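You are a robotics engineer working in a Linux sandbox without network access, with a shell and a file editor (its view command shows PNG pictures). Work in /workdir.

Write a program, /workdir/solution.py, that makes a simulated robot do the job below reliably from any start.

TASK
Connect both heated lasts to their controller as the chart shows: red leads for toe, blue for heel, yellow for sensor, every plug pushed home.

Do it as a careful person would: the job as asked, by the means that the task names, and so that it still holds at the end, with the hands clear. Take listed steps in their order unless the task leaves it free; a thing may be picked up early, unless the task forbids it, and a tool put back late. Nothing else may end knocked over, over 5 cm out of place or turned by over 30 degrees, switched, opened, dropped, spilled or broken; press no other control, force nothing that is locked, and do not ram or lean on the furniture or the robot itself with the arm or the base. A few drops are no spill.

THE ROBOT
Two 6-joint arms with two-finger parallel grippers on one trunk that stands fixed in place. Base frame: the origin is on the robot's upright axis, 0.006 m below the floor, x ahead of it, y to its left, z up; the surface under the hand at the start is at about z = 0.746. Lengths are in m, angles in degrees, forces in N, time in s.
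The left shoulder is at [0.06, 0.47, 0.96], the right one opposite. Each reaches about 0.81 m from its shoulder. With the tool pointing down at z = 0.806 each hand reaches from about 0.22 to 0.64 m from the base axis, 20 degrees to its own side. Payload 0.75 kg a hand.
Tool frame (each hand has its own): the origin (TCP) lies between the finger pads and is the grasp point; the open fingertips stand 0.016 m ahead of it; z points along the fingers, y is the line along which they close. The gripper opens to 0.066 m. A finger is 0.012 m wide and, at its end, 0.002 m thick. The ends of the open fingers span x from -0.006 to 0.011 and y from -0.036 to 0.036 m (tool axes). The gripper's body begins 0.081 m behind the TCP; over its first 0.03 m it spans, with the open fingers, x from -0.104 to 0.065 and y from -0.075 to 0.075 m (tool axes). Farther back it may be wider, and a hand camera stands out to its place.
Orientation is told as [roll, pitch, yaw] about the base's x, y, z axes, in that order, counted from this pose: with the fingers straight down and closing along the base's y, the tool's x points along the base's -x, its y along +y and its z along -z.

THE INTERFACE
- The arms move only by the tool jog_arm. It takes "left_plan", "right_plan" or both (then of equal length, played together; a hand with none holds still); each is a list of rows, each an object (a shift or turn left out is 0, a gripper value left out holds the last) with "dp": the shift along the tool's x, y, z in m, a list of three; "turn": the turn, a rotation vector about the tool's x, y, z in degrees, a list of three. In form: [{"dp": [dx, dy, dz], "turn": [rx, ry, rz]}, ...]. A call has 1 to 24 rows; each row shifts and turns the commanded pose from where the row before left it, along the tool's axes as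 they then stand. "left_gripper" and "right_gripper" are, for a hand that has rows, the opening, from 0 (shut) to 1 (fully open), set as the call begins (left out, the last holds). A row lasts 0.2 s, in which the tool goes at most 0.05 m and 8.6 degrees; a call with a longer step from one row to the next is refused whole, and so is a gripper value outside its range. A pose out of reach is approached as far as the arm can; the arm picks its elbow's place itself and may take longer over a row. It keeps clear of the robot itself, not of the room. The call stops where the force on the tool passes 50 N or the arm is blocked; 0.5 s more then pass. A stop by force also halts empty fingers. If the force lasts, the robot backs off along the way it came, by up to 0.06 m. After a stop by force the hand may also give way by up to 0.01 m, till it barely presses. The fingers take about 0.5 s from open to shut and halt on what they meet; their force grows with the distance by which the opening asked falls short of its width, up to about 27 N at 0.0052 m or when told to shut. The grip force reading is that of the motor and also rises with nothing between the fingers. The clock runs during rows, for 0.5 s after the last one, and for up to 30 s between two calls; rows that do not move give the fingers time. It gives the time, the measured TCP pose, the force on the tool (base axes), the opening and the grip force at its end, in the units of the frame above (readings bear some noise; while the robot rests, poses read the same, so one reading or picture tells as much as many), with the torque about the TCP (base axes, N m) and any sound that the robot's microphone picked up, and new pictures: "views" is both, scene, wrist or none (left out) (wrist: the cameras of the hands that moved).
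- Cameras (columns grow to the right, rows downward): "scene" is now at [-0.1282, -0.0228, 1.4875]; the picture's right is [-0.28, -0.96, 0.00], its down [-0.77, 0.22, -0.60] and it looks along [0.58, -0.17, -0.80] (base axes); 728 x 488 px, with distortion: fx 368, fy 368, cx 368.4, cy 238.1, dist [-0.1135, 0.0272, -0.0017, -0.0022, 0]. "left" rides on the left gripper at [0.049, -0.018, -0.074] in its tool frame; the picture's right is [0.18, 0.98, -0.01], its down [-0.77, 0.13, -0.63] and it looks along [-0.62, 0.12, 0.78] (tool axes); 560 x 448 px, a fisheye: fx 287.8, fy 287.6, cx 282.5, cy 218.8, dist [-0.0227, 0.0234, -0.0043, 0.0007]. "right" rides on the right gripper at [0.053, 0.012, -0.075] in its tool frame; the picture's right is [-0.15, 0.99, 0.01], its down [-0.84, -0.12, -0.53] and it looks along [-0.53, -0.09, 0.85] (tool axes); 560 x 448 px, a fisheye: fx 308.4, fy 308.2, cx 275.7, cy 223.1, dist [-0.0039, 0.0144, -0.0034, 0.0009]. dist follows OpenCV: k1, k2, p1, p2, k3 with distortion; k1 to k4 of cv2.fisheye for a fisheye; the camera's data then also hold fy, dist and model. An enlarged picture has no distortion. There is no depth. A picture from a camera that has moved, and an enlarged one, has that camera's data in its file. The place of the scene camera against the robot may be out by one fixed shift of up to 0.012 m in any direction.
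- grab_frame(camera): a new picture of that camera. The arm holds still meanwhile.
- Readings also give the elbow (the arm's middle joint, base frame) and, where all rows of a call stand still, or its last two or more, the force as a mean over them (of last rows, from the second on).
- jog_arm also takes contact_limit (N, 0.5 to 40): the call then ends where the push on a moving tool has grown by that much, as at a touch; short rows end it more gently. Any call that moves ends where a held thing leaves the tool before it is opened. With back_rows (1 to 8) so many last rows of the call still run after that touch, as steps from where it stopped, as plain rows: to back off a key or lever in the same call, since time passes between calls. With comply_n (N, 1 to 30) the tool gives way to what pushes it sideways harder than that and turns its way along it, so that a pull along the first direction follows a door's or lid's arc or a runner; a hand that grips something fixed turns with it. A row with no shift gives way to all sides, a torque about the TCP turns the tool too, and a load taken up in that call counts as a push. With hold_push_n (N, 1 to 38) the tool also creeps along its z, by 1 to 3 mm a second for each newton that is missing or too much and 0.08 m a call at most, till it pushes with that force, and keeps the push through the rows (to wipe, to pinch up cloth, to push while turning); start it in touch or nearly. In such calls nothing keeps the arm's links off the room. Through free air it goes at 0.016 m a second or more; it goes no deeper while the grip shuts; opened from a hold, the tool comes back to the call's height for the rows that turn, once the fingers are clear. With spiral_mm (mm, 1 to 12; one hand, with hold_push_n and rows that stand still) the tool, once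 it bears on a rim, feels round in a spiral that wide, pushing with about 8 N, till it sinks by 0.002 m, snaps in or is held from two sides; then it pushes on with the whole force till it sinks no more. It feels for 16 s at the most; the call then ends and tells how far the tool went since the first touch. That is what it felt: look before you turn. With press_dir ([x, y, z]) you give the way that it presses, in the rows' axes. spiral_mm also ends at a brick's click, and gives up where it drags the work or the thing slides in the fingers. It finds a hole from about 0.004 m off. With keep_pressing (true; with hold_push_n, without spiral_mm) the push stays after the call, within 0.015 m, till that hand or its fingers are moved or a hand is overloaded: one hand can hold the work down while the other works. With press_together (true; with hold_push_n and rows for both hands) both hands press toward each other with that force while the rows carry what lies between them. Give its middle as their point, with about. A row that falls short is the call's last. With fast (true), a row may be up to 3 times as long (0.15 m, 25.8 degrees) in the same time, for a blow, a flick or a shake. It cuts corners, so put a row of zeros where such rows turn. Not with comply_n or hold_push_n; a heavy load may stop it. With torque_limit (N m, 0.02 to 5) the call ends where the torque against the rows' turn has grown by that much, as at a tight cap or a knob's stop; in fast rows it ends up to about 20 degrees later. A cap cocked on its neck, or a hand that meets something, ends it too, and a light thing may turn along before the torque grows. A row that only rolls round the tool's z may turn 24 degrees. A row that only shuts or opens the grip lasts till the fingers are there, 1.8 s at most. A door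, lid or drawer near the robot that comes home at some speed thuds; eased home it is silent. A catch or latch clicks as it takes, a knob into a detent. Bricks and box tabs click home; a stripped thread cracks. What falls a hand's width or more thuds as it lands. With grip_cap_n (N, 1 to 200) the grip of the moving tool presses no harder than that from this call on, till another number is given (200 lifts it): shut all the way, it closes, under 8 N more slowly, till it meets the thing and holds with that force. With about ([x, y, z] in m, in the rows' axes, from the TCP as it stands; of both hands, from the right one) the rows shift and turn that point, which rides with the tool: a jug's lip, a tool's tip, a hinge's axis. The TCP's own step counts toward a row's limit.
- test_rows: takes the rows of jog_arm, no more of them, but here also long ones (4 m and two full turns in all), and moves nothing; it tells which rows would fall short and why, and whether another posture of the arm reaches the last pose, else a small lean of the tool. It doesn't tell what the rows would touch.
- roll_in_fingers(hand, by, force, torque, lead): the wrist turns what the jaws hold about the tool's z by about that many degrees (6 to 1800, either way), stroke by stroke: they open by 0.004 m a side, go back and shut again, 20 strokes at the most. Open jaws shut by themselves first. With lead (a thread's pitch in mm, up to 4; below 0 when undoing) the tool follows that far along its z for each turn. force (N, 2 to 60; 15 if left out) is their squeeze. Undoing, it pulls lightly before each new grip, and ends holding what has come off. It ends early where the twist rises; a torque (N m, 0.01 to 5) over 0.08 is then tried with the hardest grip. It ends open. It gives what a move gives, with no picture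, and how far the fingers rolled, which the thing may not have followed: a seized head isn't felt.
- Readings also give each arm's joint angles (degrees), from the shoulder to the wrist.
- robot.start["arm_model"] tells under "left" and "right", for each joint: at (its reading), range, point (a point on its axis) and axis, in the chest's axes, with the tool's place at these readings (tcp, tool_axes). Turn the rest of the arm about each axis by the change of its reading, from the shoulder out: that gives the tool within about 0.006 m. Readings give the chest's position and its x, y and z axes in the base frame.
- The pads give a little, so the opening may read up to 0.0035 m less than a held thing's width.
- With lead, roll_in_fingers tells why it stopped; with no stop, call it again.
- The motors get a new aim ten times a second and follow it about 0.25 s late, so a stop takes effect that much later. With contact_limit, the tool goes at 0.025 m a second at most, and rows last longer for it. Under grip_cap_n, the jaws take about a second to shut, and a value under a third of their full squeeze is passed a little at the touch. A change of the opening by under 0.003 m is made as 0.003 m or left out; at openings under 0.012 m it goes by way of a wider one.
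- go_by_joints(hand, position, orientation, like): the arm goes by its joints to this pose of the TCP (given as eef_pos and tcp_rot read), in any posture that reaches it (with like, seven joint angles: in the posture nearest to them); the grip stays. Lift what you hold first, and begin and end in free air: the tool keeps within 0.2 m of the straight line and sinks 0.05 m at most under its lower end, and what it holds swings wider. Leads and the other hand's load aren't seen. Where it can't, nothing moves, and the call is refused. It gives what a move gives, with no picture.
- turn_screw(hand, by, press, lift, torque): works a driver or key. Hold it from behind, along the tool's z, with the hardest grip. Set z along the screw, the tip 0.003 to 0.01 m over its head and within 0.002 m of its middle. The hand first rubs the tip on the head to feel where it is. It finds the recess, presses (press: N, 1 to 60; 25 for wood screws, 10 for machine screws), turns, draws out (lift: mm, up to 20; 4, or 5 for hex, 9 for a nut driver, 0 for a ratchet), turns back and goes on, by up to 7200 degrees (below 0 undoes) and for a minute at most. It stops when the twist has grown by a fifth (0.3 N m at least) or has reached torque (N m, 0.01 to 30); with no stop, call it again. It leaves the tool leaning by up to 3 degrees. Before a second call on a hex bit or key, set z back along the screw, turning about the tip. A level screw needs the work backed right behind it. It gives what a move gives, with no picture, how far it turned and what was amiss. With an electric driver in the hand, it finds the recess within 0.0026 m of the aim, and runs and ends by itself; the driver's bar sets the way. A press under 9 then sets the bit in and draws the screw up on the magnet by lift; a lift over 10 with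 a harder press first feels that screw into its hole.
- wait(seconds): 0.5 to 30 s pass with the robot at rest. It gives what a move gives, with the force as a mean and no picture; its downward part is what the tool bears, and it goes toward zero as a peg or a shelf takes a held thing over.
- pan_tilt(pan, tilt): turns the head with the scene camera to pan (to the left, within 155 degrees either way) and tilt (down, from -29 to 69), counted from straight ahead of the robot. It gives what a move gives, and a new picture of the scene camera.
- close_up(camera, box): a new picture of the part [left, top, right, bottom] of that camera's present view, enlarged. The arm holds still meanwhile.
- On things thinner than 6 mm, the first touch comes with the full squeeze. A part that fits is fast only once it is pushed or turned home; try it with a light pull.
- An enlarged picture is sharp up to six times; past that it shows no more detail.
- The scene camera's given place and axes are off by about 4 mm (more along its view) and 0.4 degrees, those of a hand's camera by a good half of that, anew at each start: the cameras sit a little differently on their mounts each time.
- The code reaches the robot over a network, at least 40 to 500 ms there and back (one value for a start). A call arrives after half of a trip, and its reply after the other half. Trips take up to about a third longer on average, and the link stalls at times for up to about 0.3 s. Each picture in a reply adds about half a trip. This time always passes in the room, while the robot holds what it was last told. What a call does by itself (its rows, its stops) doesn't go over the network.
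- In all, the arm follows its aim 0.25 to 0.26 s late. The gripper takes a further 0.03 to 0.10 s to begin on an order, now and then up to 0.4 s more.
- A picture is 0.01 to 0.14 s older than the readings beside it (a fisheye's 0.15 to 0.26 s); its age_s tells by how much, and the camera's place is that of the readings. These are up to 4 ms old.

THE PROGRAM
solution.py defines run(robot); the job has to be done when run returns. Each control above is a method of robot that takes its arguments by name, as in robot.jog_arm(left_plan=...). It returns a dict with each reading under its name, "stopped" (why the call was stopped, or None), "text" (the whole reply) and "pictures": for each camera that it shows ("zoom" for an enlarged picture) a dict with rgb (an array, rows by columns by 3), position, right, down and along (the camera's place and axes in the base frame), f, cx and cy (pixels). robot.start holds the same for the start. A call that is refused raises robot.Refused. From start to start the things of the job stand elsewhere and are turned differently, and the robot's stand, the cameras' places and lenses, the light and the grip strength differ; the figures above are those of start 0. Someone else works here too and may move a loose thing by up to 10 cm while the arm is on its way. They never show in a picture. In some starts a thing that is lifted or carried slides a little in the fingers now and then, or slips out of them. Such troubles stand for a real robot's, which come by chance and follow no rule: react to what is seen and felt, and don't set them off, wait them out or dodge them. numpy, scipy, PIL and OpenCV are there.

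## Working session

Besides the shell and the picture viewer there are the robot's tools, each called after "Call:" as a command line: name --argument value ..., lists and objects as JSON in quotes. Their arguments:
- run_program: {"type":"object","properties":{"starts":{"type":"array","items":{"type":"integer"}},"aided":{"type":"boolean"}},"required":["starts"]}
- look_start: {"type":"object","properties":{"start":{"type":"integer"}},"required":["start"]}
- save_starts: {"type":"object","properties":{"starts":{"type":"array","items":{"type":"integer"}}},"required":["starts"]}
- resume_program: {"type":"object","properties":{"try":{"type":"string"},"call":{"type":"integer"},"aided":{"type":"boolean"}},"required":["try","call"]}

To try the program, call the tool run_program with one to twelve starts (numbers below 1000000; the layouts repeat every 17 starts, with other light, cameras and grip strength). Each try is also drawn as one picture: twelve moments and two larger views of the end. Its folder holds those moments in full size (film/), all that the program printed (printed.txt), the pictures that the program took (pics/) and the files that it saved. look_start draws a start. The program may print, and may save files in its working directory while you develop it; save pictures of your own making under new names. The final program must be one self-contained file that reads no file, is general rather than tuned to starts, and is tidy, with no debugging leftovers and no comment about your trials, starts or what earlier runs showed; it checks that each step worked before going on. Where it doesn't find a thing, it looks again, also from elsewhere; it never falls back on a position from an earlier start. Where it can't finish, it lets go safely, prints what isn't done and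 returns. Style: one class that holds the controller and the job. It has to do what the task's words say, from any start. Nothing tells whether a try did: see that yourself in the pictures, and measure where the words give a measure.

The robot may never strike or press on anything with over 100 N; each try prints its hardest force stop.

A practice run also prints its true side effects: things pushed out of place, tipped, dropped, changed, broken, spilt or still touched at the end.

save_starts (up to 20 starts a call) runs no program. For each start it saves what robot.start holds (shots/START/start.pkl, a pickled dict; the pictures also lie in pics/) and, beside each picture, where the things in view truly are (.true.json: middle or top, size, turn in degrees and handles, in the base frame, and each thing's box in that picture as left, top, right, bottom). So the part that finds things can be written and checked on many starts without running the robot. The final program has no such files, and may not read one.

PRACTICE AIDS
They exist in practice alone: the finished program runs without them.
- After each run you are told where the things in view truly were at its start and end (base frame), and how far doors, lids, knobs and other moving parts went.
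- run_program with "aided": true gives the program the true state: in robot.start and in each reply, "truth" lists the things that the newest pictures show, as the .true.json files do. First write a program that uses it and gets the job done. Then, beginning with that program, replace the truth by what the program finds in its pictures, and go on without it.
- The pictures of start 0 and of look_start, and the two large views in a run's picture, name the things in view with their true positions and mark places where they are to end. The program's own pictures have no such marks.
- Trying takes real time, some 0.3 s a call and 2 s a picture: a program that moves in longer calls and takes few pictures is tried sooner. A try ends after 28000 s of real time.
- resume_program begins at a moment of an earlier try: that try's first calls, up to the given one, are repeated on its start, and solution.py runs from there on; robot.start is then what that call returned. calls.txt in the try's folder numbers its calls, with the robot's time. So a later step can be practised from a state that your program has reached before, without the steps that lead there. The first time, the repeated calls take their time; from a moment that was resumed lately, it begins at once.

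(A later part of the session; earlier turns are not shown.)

```bash
cd /workdir && ls && wc -l vis.py lead.py arm.py job.py dev.py && cat b.sh
```

```text
an0.py
an1.py
an10.py
an11.py
an12.py
an13.py
an14.py
an15.py
an16.py
an17.py
an18.py
an19.py
an2.py
an20.py
an21.py
an22.py
an23.py
an3.py
an4.py
an5.py
an6.py
an7.py
an8.py
an9.py
arm.py
b.sh
core.py
dat.py
dev.py
dl.py
dv.py
ed.py
exp.py
exp2.py
hs.py
job.py
kin.py
lay.pkl
lead.py
lg.sh
mo.sh
mont.py
pics
plot.py
ps.py
res.py
runs
shots
sm.sh
solution.py
start0
tops.py
v
vis.py
xlib.py
  483 vis.py
  198 lead.py
  132 arm.py
  924 job.py
  135 dev.py
 1872 total
#!/bin/sh
cd /workdir
cat vis.py lead.py arm.py job.py > core.py
if [ "$1" = final ]; then cp core.py solution.py; else cat core.py dev.py $1 > solution.py; fi
python -c "import ast;ast.parse(open('solution.py').read())"
```

```bash
cd /workdir && cat job.py
```

```text
# ---------------------------------------------------------------- the job

class Wiring:
    """Drives the two arms and plugs the six leads in."""

    def __init__(self, robot):
        self.robot, self.state = robot, robot.start
        self.setbacks = (RuntimeError, robot.Refused)
        self.lenses = dict(robot.start["pictures"])
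        self.arms = {hand: SimpleNamespace(
            shoulder=np.add(robot.start["chest position"], robot.start["arm_model"][hand]["point"][1]),
            mount=inverse(self.read_pose(hand)) @ camera_pose(self.lenses[hand]),
            errors=np.zeros(len(ERROR_WIDTHS)), bias=np.zeros(6), stiction=STICTION.copy(),
            command=None, held=None, cant=0.0) for hand in HANDS}
        self.panel = self.scale = self.row = self.bench = None
        self.filled = {}  # the sockets with a plug in them, and how far it stands out
        self.rolls = {}  # how each of those plugs is turned about its pin
        self.home = set()  # the sockets whose plug has snapped in
        self.sounds = collections.Counter()
        self.attempts = collections.Counter()
        self.tried = []
        self.clutter = np.zeros((0, 4))
        self.reach_costs = {}

    # ------------------------------------------------------------ where the hands are

    def note(self, reply):
        """Keeps the readings of a reply and counts the plugs heard to snap in or pop out."""
        self.state = reply
        for line in reply["text"].splitlines():
            if line.startswith("heard"):
                self.sounds.update({sound: line.count(sound) for sound in ("snap", "pop")})

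    def read_pose(self, hand):
        axes = Rotation.from_euler("xyz", self.state[f"{hand}_tcp_rot"], degrees=True).as_matrix()
        return pose(self.state[f"{hand}_eef_pos"], axes @ FINGERS_DOWN)

    def read_joints(self, hand):
        return backward(self.arms[hand].shoulder, self.read_pose(hand))

    def holds_plug(self, hand):
        return self.state[f"{hand}_opening"] > 0.008

    def true_shoulder(self, hand):
        return self.arms[hand].shoulder + self.arms[hand].errors[:3]

    def tool(self, hand):
        """Where the tool truly is, by its readings and what has been learnt of their errors."""
        arm = self.arms[hand]
        return true_tool(arm.shoulder, self.read_joints(hand), arm.errors)

    def mount(self, hand):
        return self.arms[hand].mount @ twist(self.arms[hand].errors[15:])

    def camera(self, hand):
        return self.tool(hand) @ self.mount(hand)

    def joints_for(self, hand, tool):
        """What the joints read when the tool truly has that pose."""
        shoulder, errors = self.true_shoulder(hand), self.arms[hand].errors
        q = backward(shoulder, tool) - errors[3:9]
        return q - errors[9:15] * forward(shoulder, q)[1][2]

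    # ------------------------------------------------------------ moving

    def send(self, hand, path, opening=None):
        """Plays motor aims, one a row; raises RuntimeError if the arm is stopped on the way."""
        arm = self.arms[hand]
        aims = [arm.command]
        for q in np.unwrap([arm.command, *path], axis=0)[1:]:
            size = row_count(forward(arm.shoulder, aims[-1])[0], forward(arm.shoulder, q)[0])
            size = max(size, 4 * np.abs(q - aims[-1]).max())
            aims.extend(np.linspace(aims[-1], q, int(size / 1.15) + 2)[1:])
        aims.append(aims[-1])
        poses = [forward(arm.shoulder, q)[0] for q in aims]
        steps = [untwist(inverse(a) @ b) for a, b in itertools.pairwise(poses)]
        grip = {} if opening is None else {f"{hand}_gripper": opening / FULL_OPENING}
        for first in range(0, len(steps), 24):
            rows = [{"dp": x[:3].tolist(), "turn": np.degrees(x[3:]).tolist()} for x in steps[first:first + 24]]
            self.note(self.robot.jog_arm(**{f"{hand}_plan": rows}, **grip))
            arm.command = aims[first + len(rows)]
            if self.state["stopped"]:
                arm.command = self.aim(hand, self.read_joints(hand), 0)
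                raise RuntimeError(self.state["stopped"])

    def aim(self, hand, q, way):
        """The motor aims that bring the soft, sticky joints to q when they move that way."""
        arm = self.arms[hand]
        return q + SAG * forward(arm.shoulder, q)[1][2] + arm.bias + arm.stiction * way

    def follow(self, hand, poses, pace=1.0, opening=None, learn=True):
        """Moves through true poses of the tool, easing in and out, and learns from what it misses by."""
        arm = self.arms[hand]
        path = np.unwrap([self.read_joints(hand)] + [self.joints_for(hand, tool) for tool in poses], axis=0)
        marks = np.cumsum([0] + [row_count(a, b) + 1e-6 for a, b in itertools.pairwise([self.tool(hand), *poses])])
        legs = int(marks[-1] / pace / 18) + 1
        count = int(marks[-1] / pace / legs) + 5
        speeds = np.minimum(np.minimum(np.arange(1, count + 1) / 3, np.arange(count, 0, -1) / 5), 1)
        shares = speeds / speeds.sum()
        for leg in range(legs):
            places = (leg + np.r_[0, np.cumsum(shares)]) * marks[-1] / legs
            qs = np.stack([np.interp(places, marks, angles) for angles in path.T], 1)
            ways = np.clip(np.diff(qs, axis=0) / shares[:, None] / np.radians(0.04), -1, 1)
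            self.send(hand, [self.aim(hand, q, way) for q, way in zip(qs, [ways[0], *ways])], opening)
        miss = path[-1] - self.read_joints(hand)
        if learn and np.abs(miss[:3]).max() < np.radians(1.2):
            miss = np.clip(miss, -0.008, 0.008)
            miss[:3] *= np.abs(path[-1] - path[0])[:3] > np.radians(0.15)
            arm.bias += (0.35 if pace < 0.5 else 0.15) * miss
            if pace < 0.5:
                arm.stiction = np.clip(arm.stiction + 0.05 * miss * ways[-1], 0.75 * STICTION, 1.35 * STICTION)

    def move(self, hand, tool, learn=True):
        self.follow(hand, [tool], 0.4, learn=learn)

    def grip(self, hand, opening):
        self.send(hand, [self.arms[hand].command] * 3, opening)

    def relax(self, hand):
        """Takes the push off the joints."""
        self.send(hand, np.linspace(self.arms[hand].command, self.aim(hand, self.read_joints(hand), 0), 5)[1:])

    def push(self, hand, force, point, axes):
        """Aims the motors so that a point of the tool presses with that force while the tool keeps these axes."""
        q, shoulder = self.read_joints(hand), self.true_shoulder(hand)
        tool = pose(apply(self.tool(hand), point) + 0.003 * unit(force) - axes @ point, axes)
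        ahead = self.joints_for(hand, tool)
        lag = forward(shoulder, backward(shoulder, tool))[1].T @ np.r_[force, np.cross(axes @ point, force)] / STIFFNESS
        aim = self.aim(hand, ahead, np.clip((ahead - q) / np.radians(0.1), -1, 1))
        lag *= min((MOST_LAG - (aim - q)[0] * np.sign(lag[0])) / abs(lag[0]), 1)
        self.send(hand, np.linspace(self.arms[hand].command, aim + lag, 4)[1:])

    def clearance(self, points):
        """The least distance of points from the equipment, the plugs in it and the robot's deck."""
        plugs = [PLUGGED + [0, self.row[socket], 0] for socket in self.filled]
        return np.minimum(box_clearance(apply(inverse(self.panel), points), np.array([*UNITS, *plugs])),
                          box_clearance(points, DECK))

    def travel(self, hand, goal, opening=None, anchor=None, margin=0.025):
        """Goes to a pose over an arc that clears the equipment and the leads and keeps a plugged lead slack."""
        shoulder, held = self.true_shoulder(hand), self.arms[hand].held
        shape = np.r_[hand_points(OPENING), [apply(np.eye(4) if held is None else held, [0.028, 0, 0])]]

        def lack(room, wanted):
            ends = np.minimum(np.where(PROGRESS < 0.5, room[0], room[-1]), wanted)
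            return np.max(ends + (wanted - ends) * BULGE ** 2 - room)

        def cost(arc):
            points = np.array([apply(tool, shape) for tool in arc.tools])
            slack = 0 if anchor is None else lack(CABLE - np.linalg.norm(arc.tools[:, :3, 3] - anchor, axis=1), 0.03)
            return (np.linalg.norm(arc.shift * [1.5, 1.5, 1]) + 30 * lack(self.clearance(points), margin)
                    + 10 * lack(points[..., 2].min(1) - self.bench, 0.085 if held is None else 0.06)
                    + 40 * lack(arc.spare, 0.005) + 5 * slack)

        best = min(arcs(shoulder, self.tool(hand), goal), key=cost)
        self.follow(hand, best.tools[1:], 1 if held is None else 0.8, opening)

    def park(self, hand):
        """Takes the hand to its own side, clear of the work and out of the head camera's view of it."""
        arm, parked = self.arms[hand], pose(PARKED[hand], FINGERS_DOWN)
        if self.panel is not None:
            self.travel(hand, parked)
        self.note(self.robot.go_by_joints(hand=hand, position=list(PARKED[hand]), orientation=[0, 0, 0],
                                          like=[0, -20, 0, 110, 0, 90, 0]))
        arm.command = backward(arm.shoulder, parked)

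    # ------------------------------------------------------------ looking

    def picture(self, camera):
        return self.robot.grab_frame(camera=camera)["pictures"][camera]

    def close_up(self, camera, points):
        """An enlarged picture that holds these points of the camera's frame."""
        pixels = project(self.lenses[camera], points)
        size = np.array(self.lenses[camera]["rgb"].shape[1::-1])
        low = np.clip(pixels.min(0), 0, size - 60)
        high = np.clip(pixels.max(0), low + 60, size)
        return self.robot.close_up(camera=camera, box=[int(x) for x in (*low, *high)])["pictures"]["zoom"]

    def look_at(self, hand, point, wide=0.3):
        """An enlarged picture round a point of the tool's frame."""
        middle = apply(inverse(self.mount(hand)), point)
        return self.close_up(hand, middle + wide * middle[2] * np.array([[1, 1, 0], [-1, -1, 0]]))

    def turn_head(self, pan, tilt):
        self.state = self.robot.pan_tilt(pan=pan, tilt=tilt)
        self.lenses["scene"] = self.state["pictures"]["scene"]

    def bench_pictures(self):
        """Enlarged pictures of the left, middle and right of the bench."""
        to_camera = inverse(camera_pose(self.lenses["scene"]))
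        return [self.close_up("scene", apply(to_camera, [[0.2, left, 0.74], [0.2, right, 0.74],
                                                         [0.7, left, 0.8], [0.7, right, 0.8]]))
                for left, right in ((0.6, 0.15), (0.2, -0.28), (-0.22, -0.66))]

    def find_panel(self):
        """Finds the row of sockets, turning the head if the first view does not show enough of it."""
        for pan, tilt in ((-4, 50), (6, 46), (-14, 46), (-4, 56)):
            self.turn_head(pan, tilt)
            pics = self.bench_pictures()
            marks = [(k, camera_pose(pic)[:3, :3] @ rays(pic, pixel)[0])
                     for pic in pics for k, pixel in ring_marks(pic)]
            found = marks and fit_panel(np.array(pics[0]["position"]), *map(np.array, zip(*marks)), 0.782)
            if found and len(found[2]) >= 9:
                self.panel, self.scale = found[:2]
                self.row = socket_row(self.scale)
                self.bench = self.panel[2, 3] - SOCKET_HEIGHT * self.scale
                return
        raise RuntimeError("the sockets were not found")

    def calibrate(self, hand):
        """Looks at the sockets from several postures to learn how the arm's readings are off."""
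        arm, sightings = self.arms[hand], []
        side = np.sign(arm.shoulder[1])
        views = ((0.25, 40, 0, 0), (0.1, 45, 25, 45), (0.07, 50, 10, -40), (0.27, 25, -15, -45), (0.24, 30, 5, 60),
                 (0.12, 35, 30, 0), (0.26, 50, -20, 10), (0.2, 45, 20, -20), (0.14, 50, 15, 20), (0.28, 40, 20, 30))

        def residuals(errors):
            mount = arm.mount @ twist(errors[15:])
            return np.ravel([untwist(inverse(place) @ true_tool(arm.shoulder, q, errors) @ mount @ seen)
                             / [0.0012, 0.001, 0.001, 0.005, 0.03, 0.006] for q, seen, place in sightings])

        for y, lean, roll, spin in views:
            lean, roll, spin = np.radians([lean, -side * roll, side * spin])
            axes = turn(0, roll) @ turn(1, -lean) @ FINGERS_DOWN @ turn(2, spin)
            tool = self.panel @ pose([-0.04, side * y, 0.02], axes) @ pose([0, 0, -0.09])
            room = self.clearance(apply(tool, hand_points(FULL_OPENING)))
            tool = pose(self.panel[:3, 0] * min(room - 0.05, 0)) @ tool
            if len(sightings) == 6 or not np.isfinite(self.posture_cost(hand, tool)):
                continue
            with contextlib.suppress(*self.setbacks):
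                self.travel(hand, tool, FULL_OPENING, margin=0.045)
            pic, pivot = self.picture(hand), [0, side * y, 0]
            camera = match_rings(pic, inverse(self.panel) @ self.camera(hand), self.row, pivot)
            if camera is None:
                continue
            camera, shares = fit_rings(pic, camera, self.row, self.scale, pivot, [0.01, 0.01, 0.01, 0.05, 0.08, 0.05])
            if (shares > 0.4).sum() >= 3:
                middle = pose([0, np.average(self.row, weights=shares ** 2), 0])
                sightings.append((self.read_joints(hand), inverse(camera) @ middle, self.panel @ middle))
                for cut in (80, 25, 8, 4):
                    arm.errors = robust_fit(residuals, arm.errors, ERROR_WIDTHS, cut, 1)
        self.withdraw(hand)
        if len(sightings) < 2:
            raise RuntimeError(f"the {hand} hand's camera did not find the sockets")

    def socket_pose(self, socket):
        """The pose of a plug that is home in that socket."""
        return self.panel @ pose([-BODY[0] * self.scale, self.row[socket], 0])

    def loose_plugs(self, view, colour):
        """The plugs of a colour that lie before or beside the equipment."""
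        def in_front(places):
            local = apply(inverse(self.panel), places)
            return (local[:, 0] < -0.004) | ((np.abs(local[:, 1]) > 0.45) & (local[:, 0] < 0.1))

        return find_plugs(view, colour, self.bench + BODY[2] * self.scale, self.scale, in_front)

    def hand_view(self, hand, place, reach):
        level = self.bench + BODY[2] * self.scale
        return top_view([self.picture(hand)], [self.camera(hand)], level, place - reach, place + reach)

    def check_sockets(self, pics):
        """Sees which of the plugs put in are still there, and which has come loose if one was heard to."""
        bare, seen = set(), {}
        for pic in pics:
            for k, pixel in ring_marks(pic):
                spot = on_plane(inverse(self.panel) @ camera_pose(pic), rays(pic, pixel), 0)[0]
                bare |= {n for n in range(k, 12, 3) if np.hypot(spot[1] - self.row[n], spot[2]) < 0.004}
        for socket in self.filled:
            views = [(pic, inverse(camera_pose(pic)) @ self.socket_pose(socket)) for pic in pics]
            pic, plug = min(views, key=lambda v: abs(project(v[0], v[1][:3, 3])[0] - v[0]["rgb"].shape[1] / 2))
< truncated lines 275-612 >
...held[:3, 3])
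        finger = near_finger(pic, mount, opening + PAD_GIVE)
        hidden = mask(pic, [finger], 8)
        best, most = None, 0.4
        for pitch, reach in ((0, 0), (0, 0.012), (-0.25, 0.012), (0.25, 0.012), (-0.5, 0.012), (0.5, 0.012)):
            guess = inverse(mount) @ arm.held @ pose(axes=turn(1, pitch))
            if reach:
                guess = seek_plug(pic, colour, guess, self.scale, reach)
            guess = inverse(mount) @ squared(mount @ guess)[0] @ pose(axes=turn(0, arm.cant))
            found, share = fit_plug(pic, colour, guess, self.scale, [0.005, 0.0007, 0.005, 0.05, 0.1, 0.012], hidden)
            if share > most:
                best, most = mount @ found, share + 0.02
            if most > 0.8:
                break
        if best is None:
            raise RuntimeError("the plug is not seen in the fingers")
        arm.cant = squared(best)[1]
        arm.held = best @ pose(axes=turn(0, -arm.cant))
        outlines = [pixels for _, pixels in plug_outlines(pic, inverse(mount) @ best, self.scale)]
        return pic, mask(pic, [finger, *outlines], 5)

    def sight_socket(self, step, mouth, near):
        """Measures the held plug and the socket's mouth in one picture."""
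        pic, hidden = self.sight_held(step)
        middle = [0, self.row[step.socket], 0]
        camera = pose(middle) @ inverse(mouth) @ self.camera(step.hand)
        if not near:
            camera = seek_rings(pic, camera, self.row, self.scale, 0.008, hidden)
        sigma = [0.00005 if near else 0.0005, 0.003, 0.003, 0.001, 0.001, 0.001]
        camera, shares = fit_rings(pic, camera, self.row, self.scale, middle, sigma, hidden=hidden)
        return self.camera(step.hand) @ inverse(camera) @ pose(middle) if shares[step.socket] > 0.15 else mouth

    def close_on(self, hand, plug):
        """Shuts the fingers and checks by their opening that they hold the plug and nothing else."""
        arm = self.arms[hand]
        arm.held, cant = squared(inverse(self.tool(hand)) @ plug)
        self.grip(hand, 0)
        extra = self.state[f"{hand}_opening"] + PAD_GIVE - 2 * BODY[1] * self.scale
        on_edges = 2 * (BODY[1] - BODY_ROUND) * (abs(np.cos(cant)) + abs(np.sin(cant)) - 1)
        arm.cant = cant if extra > max(on_edges / 2, 0.0007) else 0
        if not -0.002 < extra < on_edges + 0.0018:
            raise RuntimeError("the fingers did not close on the plug's sides")

    def take_plug(self, step):
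        """Homes in on a lying plug, takes it by its sides and lifts it."""
        hand, plug, leeway = step.hand, step.handle, 0

        def over(height):
            """The tool above the grasp, turned from the plug's lie toward the planned one by up to leeway."""
            dip = np.clip(-np.arcsin(plug[2, 0]), 0, 0.4)
            lying = levelled(plug) @ pose(axes=turn(1, dip * (dip > 0.08)))
            skew = np.clip(untwist(inverse(lying) @ step.handle), -leeway, leeway) * [0, 0, 0, 1, 1, 1]
            tool = lying @ twist(skew) @ step.grasp
            return pose(height * way_up(tool)) @ tool

        def aside():
            return abs(apply(inverse(self.tool(hand)), over(0)[:3, 3])[1])

        self.travel(hand, over(0.04), OPENING)
        plug = self.sight_plug(step, plug, 0.018)
        while not np.isfinite(self.posture_cost(hand, over(0.002), give=0.004)):
            leeway += 0.05
            if leeway > MOST_SKEW:
                raise RuntimeError("the plug lies out of reach")
        self.move(hand, over(0.015))
        plug = self.sight_plug(step, plug, 0.008)
        if aside() > 0.003:
            self.move(hand, over(0.013))
        self.move(hand, over(0), learn=False)
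        if aside() > 0.0025 or np.linalg.norm((over(0) - self.tool(hand))[:3, 3]) > 0.0035:
            self.move(hand, over(0), learn=False)
        self.close_on(hand, plug)
        self.move(hand, pose(-0.008 * plug[:3, 0]) @ over(0.04), learn=False)
        self.sight_held(step)

    def take_cable(self, step):
        """Pinches a cable, which may lie on the bench or stand in a loop above it, and lifts it."""
        hand, middle, tool = step.hand, step.handle[:3, 3], step.handle @ step.grasp
        self.travel(hand, pose([0, 0, 0.055]) @ tool, OPENING)
        pic = self.look_at(hand, apply(inverse(self.tool(hand)), middle), 0.45)
        shift = seek_cable(pic, COLOURS[step.socket % 3], self.camera(hand), step.handle,
                           np.array(self.lenses["scene"]["position"]))
        if shift is None or not np.isfinite(self.posture_cost(hand, pose(shift) @ tool, give=0.006)):
            raise RuntimeError("the cable is not where it was")
        pinch = pose([*shift[:2], max(shift[2] - 0.008, -0.0015)]) @ tool
        self.follow(hand, [pose([0, 0, 0.02]) @ pinch, pinch], 0.4, learn=False)
        self.arms[hand].held = inverse(step.grasp)
        self.grip(hand, 0)
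        if not SHUT < self.state[f"{hand}_opening"] < 3 * CABLE_RADIUS:
            raise RuntimeError("the fingers did not close on the cable")
        self.move(hand, pose([*shift[:2], 0.035]) @ tool, learn=False)

    def anchor(self, socket):
        """Where the cable for this socket is held by its other plug, if that is in."""
        return apply(self.socket_pose(partner(socket)), [-0.03, 0, 0]) if partner(socket) in self.filled else None

    def put_down(self, step, place):
        """Lays what the hand holds on the bench and lets go."""
        tool = place @ inverse(self.arms[step.hand].held)
        tool = pose([0, 0, max(self.bench + 0.002 - apply(tool, hand_points(OPENING))[:, 2].min(), 0.001)]) @ tool
        self.travel(step.hand, pose([0, 0, 0.035]) @ tool, anchor=self.anchor(step.socket))
        self.move(step.hand, tool, learn=False)
        self.let_go(step.hand)

    def let_go(self, hand):
        """Opens the fingers a little and draws them back and up."""
        self.grip(hand, OPENING)
        self.arms[hand].held = None
        tool = self.tool(hand)
        self.follow(hand, [pose(length * way_out(tool)) @ tool for length in (0.02, 0.04, 0.06)], 0.4, learn=False)

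    def plug_in(self, step):
        """Brings the held plug's pin to its socket by sight and pushes it in."""
        hand, socket, arm = step.hand, step.socket, self.arms[step.hand]
        cost, roll = self.best_roll(hand, socket, arm.held, give=0.003)
        if not np.isfinite(cost):
            raise RuntimeError("the plug sits badly in the fingers")
        pin = PIN[COLOURS[socket % 3]] * self.scale
        tip = pose([BODY[0] * self.scale + pin, 0, 0])
        mouth = self.panel @ pose([0, self.row[socket], 0])

        def before(gap):
            return mouth @ pose([-gap, 0, 0], turn(0, roll)) @ inverse(arm.held @ tip)

        def offset():
            return (inverse(mouth) @ self.tool(hand) @ arm.held @ tip)[:3, 3]

        def futile():
            """Whether the pin stands on the socket's rim or the fingers have slid along the plug."""
            return not 0.0012 < offset()[0] < pin + 0.0045

        def lookout():
            return before(0.03) @ pose([0, 0.5 * self.mount(hand)[1, 3], 0])

        self.travel(hand, lookout(), anchor=self.anchor(socket))
        for _ in range(6):
            mouth = self.sight_socket(step, mouth, near=False)
            for gap in (0.02, 0.013):
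                self.move(hand, before(gap))
            mouth = self.sight_socket(step, mouth, near=True)
            for gap in (0.008, 0.003):
                self.move(hand, before(gap))
            if np.linalg.norm(offset()[1:]) < 0.002:
                self.move(hand, before(-0.004), learn=False)
                if self.push_home(step, before(0)[:3, :3], futile) or offset()[0] > 0.0045:
                    self.filled[socket], self.rolls[socket] = 0.0, roll
                    self.let_go(hand)
                    return
            self.move(hand, pose(-0.015 * mouth[:3, 0]) @ self.tool(hand), learn=False)
            self.move(hand, lookout(), learn=False)
        raise RuntimeError("the pin did not go in")

    def regrip(self, step):
        """Grips a plug that is in its socket."""
        hand, plug = step.hand, step.handle

        def behind(length):
            tool = pose(plug[:3, 3], step.handle[:3, :3]) @ step.grasp
            return pose(length * way_out(tool)) @ tool

        self.travel(hand, behind(0.05), OPENING)
        self.move(hand, behind(0.025))
        plug = self.sight_plug(step, plug, 0.006)
        for length in (0.012, 0):
            self.move(hand, behind(length))
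        try:
            self.close_on(hand, plug)
        except self.setbacks:
            self.let_go(hand)
            raise

    def press_in(self, step):
        """Pushes home a plug that is only partly in its socket."""
        self.regrip(step)
        tool = self.tool(step.hand)
        self.push_home(step, (step.handle @ step.grasp)[:3, :3],
                       lambda: not -0.004 < (self.tool(step.hand) - tool)[:3, 3] @ self.panel[:3, 0] < 0.014)
        self.filled[step.socket] = 0.0
        self.let_go(step.hand)

    def lift_lead(self, step):
        """Pulls a plug out again and lifts its lead clear of whatever the loose end lies under."""
        hand, arm, inward = step.hand, self.arms[step.hand], self.panel[:3, 0]
        self.regrip(step)
        out = self.tool(hand)[:3, 3] @ inward - 0.016
        with contextlib.suppress(*self.setbacks):
            for force in range(5, 30, 3):
                if self.tool(hand)[:3, 3] @ inward > out:
                    self.push(hand, -force * inward, arm.held[:3, 3], (step.handle @ step.grasp)[:3, :3])
            self.relax(hand)
        if self.tool(hand)[:3, 3] @ inward > out or not self.holds_plug(hand):
            self.let_go(hand)
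            raise RuntimeError("the plug did not come out")
        self.sounds["pop"] -= step.source in self.home
        self.home.discard(step.source)
        del self.filled[step.source]
        for tool in step.way:
            self.travel(hand, tool)

    def push_home(self, step, axes, futile):
        """Pushes harder step by step, at last with a wiggle, until the plug is heard to snap in.

        Once the arm has been stopped at some force, the pushes stay below that.
        """
        hand, most = step.hand, np.inf
        self.sounds["snap"] = 0
        ramp = [(force, 0, 0) for force in (6, 11, 15, 19, 23)]
        wiggle = [(force, *rock) for force in (21, 26, 32) for rock in ((0, 2), (0, -2), (2, 0), (-2, 0), (0, 0))]
        for force, pitch, yaw in ramp + wiggle:
            rocked = turn(1, np.radians(pitch)) @ turn(2, np.radians(yaw)) @ axes
            try:
                self.push(hand, min(force, most) * self.panel[:3, 0], self.arms[hand].held[:3, 3], rocked)
            except self.setbacks:
                most = min(force, most) - 3
            if self.sounds["snap"] or futile() or not self.holds_plug(hand) or most < 15:
                break
        with contextlib.suppress(*self.setbacks):
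            self.relax(hand)
        if self.sounds["snap"]:
            self.home.add(step.socket)
        return step.socket in self.home

    # ------------------------------------------------------------ the whole job

    def recover(self, step):
        """After a setback, lays down what the hand still holds."""
        hand, arm = step.hand, self.arms[step.hand]
        if arm.held is None or self.state[f"{hand}_opening"] < SHUT:
            return
        plug = self.tool(hand) @ arm.held
        x, _, z = apply(inverse(self.panel), plug[:3, 3])
        if plug[2, 3] > self.bench + 0.02:
            if x > -0.045:
                self.move(hand, pose(-0.03 * self.panel[:3, 0]) @ self.tool(hand), learn=False)
            shift = [min(-0.1 - x, 0), 0, (BODY[2] - SOCKET_HEIGHT) * self.scale - z]
            self.put_down(step, pose(self.panel[:3, :3] @ shift) @ levelled(plug))

    def shed(self, hand):
        """Shuts and opens the raised fingers until they shut on nothing, since a cable may cling to one."""
        for _ in range(10):
            with contextlib.suppress(*self.setbacks):
                self.grip(hand, 0)
                empty = self.state[f"{hand}_opening"] < SHUT
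                self.grip(hand, OPENING)
                if empty:
                    return

    def withdraw(self, hand, from_cable=False):
        """Lets go and parks the hand; if it is stopped on the way, it frees its fingers and rises a little."""
        for attempt in range(4):
            with contextlib.suppress(*self.setbacks):
                if attempt:
                    self.shed(hand)
                if self.arms[hand].held is not None or attempt:
                    self.let_go(hand)
                if from_cable:
                    self.shed(hand)
                return self.park(hand)
        raise RuntimeError(f"the {hand} hand could not be drawn clear")

    def carry_out(self, step):
        """Takes one step and leaves the hand empty and parked, whether the step worked or not."""
        self.attempts[step.socket] += 1
        self.tried.append(step)
        try:
            if step.kind == "press":
                self.press_in(step)
            elif step.kind in ("direct", "lift"):
                (self.take_plug if step.kind == "direct" else self.lift_lead)(step)
                self.plug_in(step)
            else:
                (self.take_plug if step.kind == "shift" else self.take_cable)(step)
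                self.put_down(step, step.place)
        except self.setbacks:
            with contextlib.suppress(*self.setbacks):
                self.recover(step)
        self.withdraw(step.hand, from_cable=step.kind == "drag")

    def prepare(self):
        for hand in HANDS:
            self.park(hand)
        self.find_panel()
        for hand in HANDS:
            self.calibrate(hand)

    def connect(self):
        """Looks, takes one step and looks again, until every plug is home or no step is left."""
        thorough = False
        while True:
            leads = self.survey(thorough)
            step = self.choose(leads)
            if len(self.home) == 12 or (step is None and thorough):
                return
            if step is not None:
                self.carry_out(step)
            thorough = step is None or step.kind == "drag"

    def work(self):
        """Does the job and prints how far it got."""
        try:
            self.prepare()
            self.connect()
        except self.setbacks as trouble:
            print(f"Stopped: {trouble}.")
        for socket in sorted(set(range(12)) - self.home):
            fault = "is not pushed home" if socket in self.filled else "is not in"
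            print(f"Not done: the {COLOURS[socket % 3]} plug for the {GROUPS[socket // 3]} {fault}.")
        if len(self.home) == 12:
            print("All twelve plugs are home.")


def run(robot):
    Wiring(robot).work()
```

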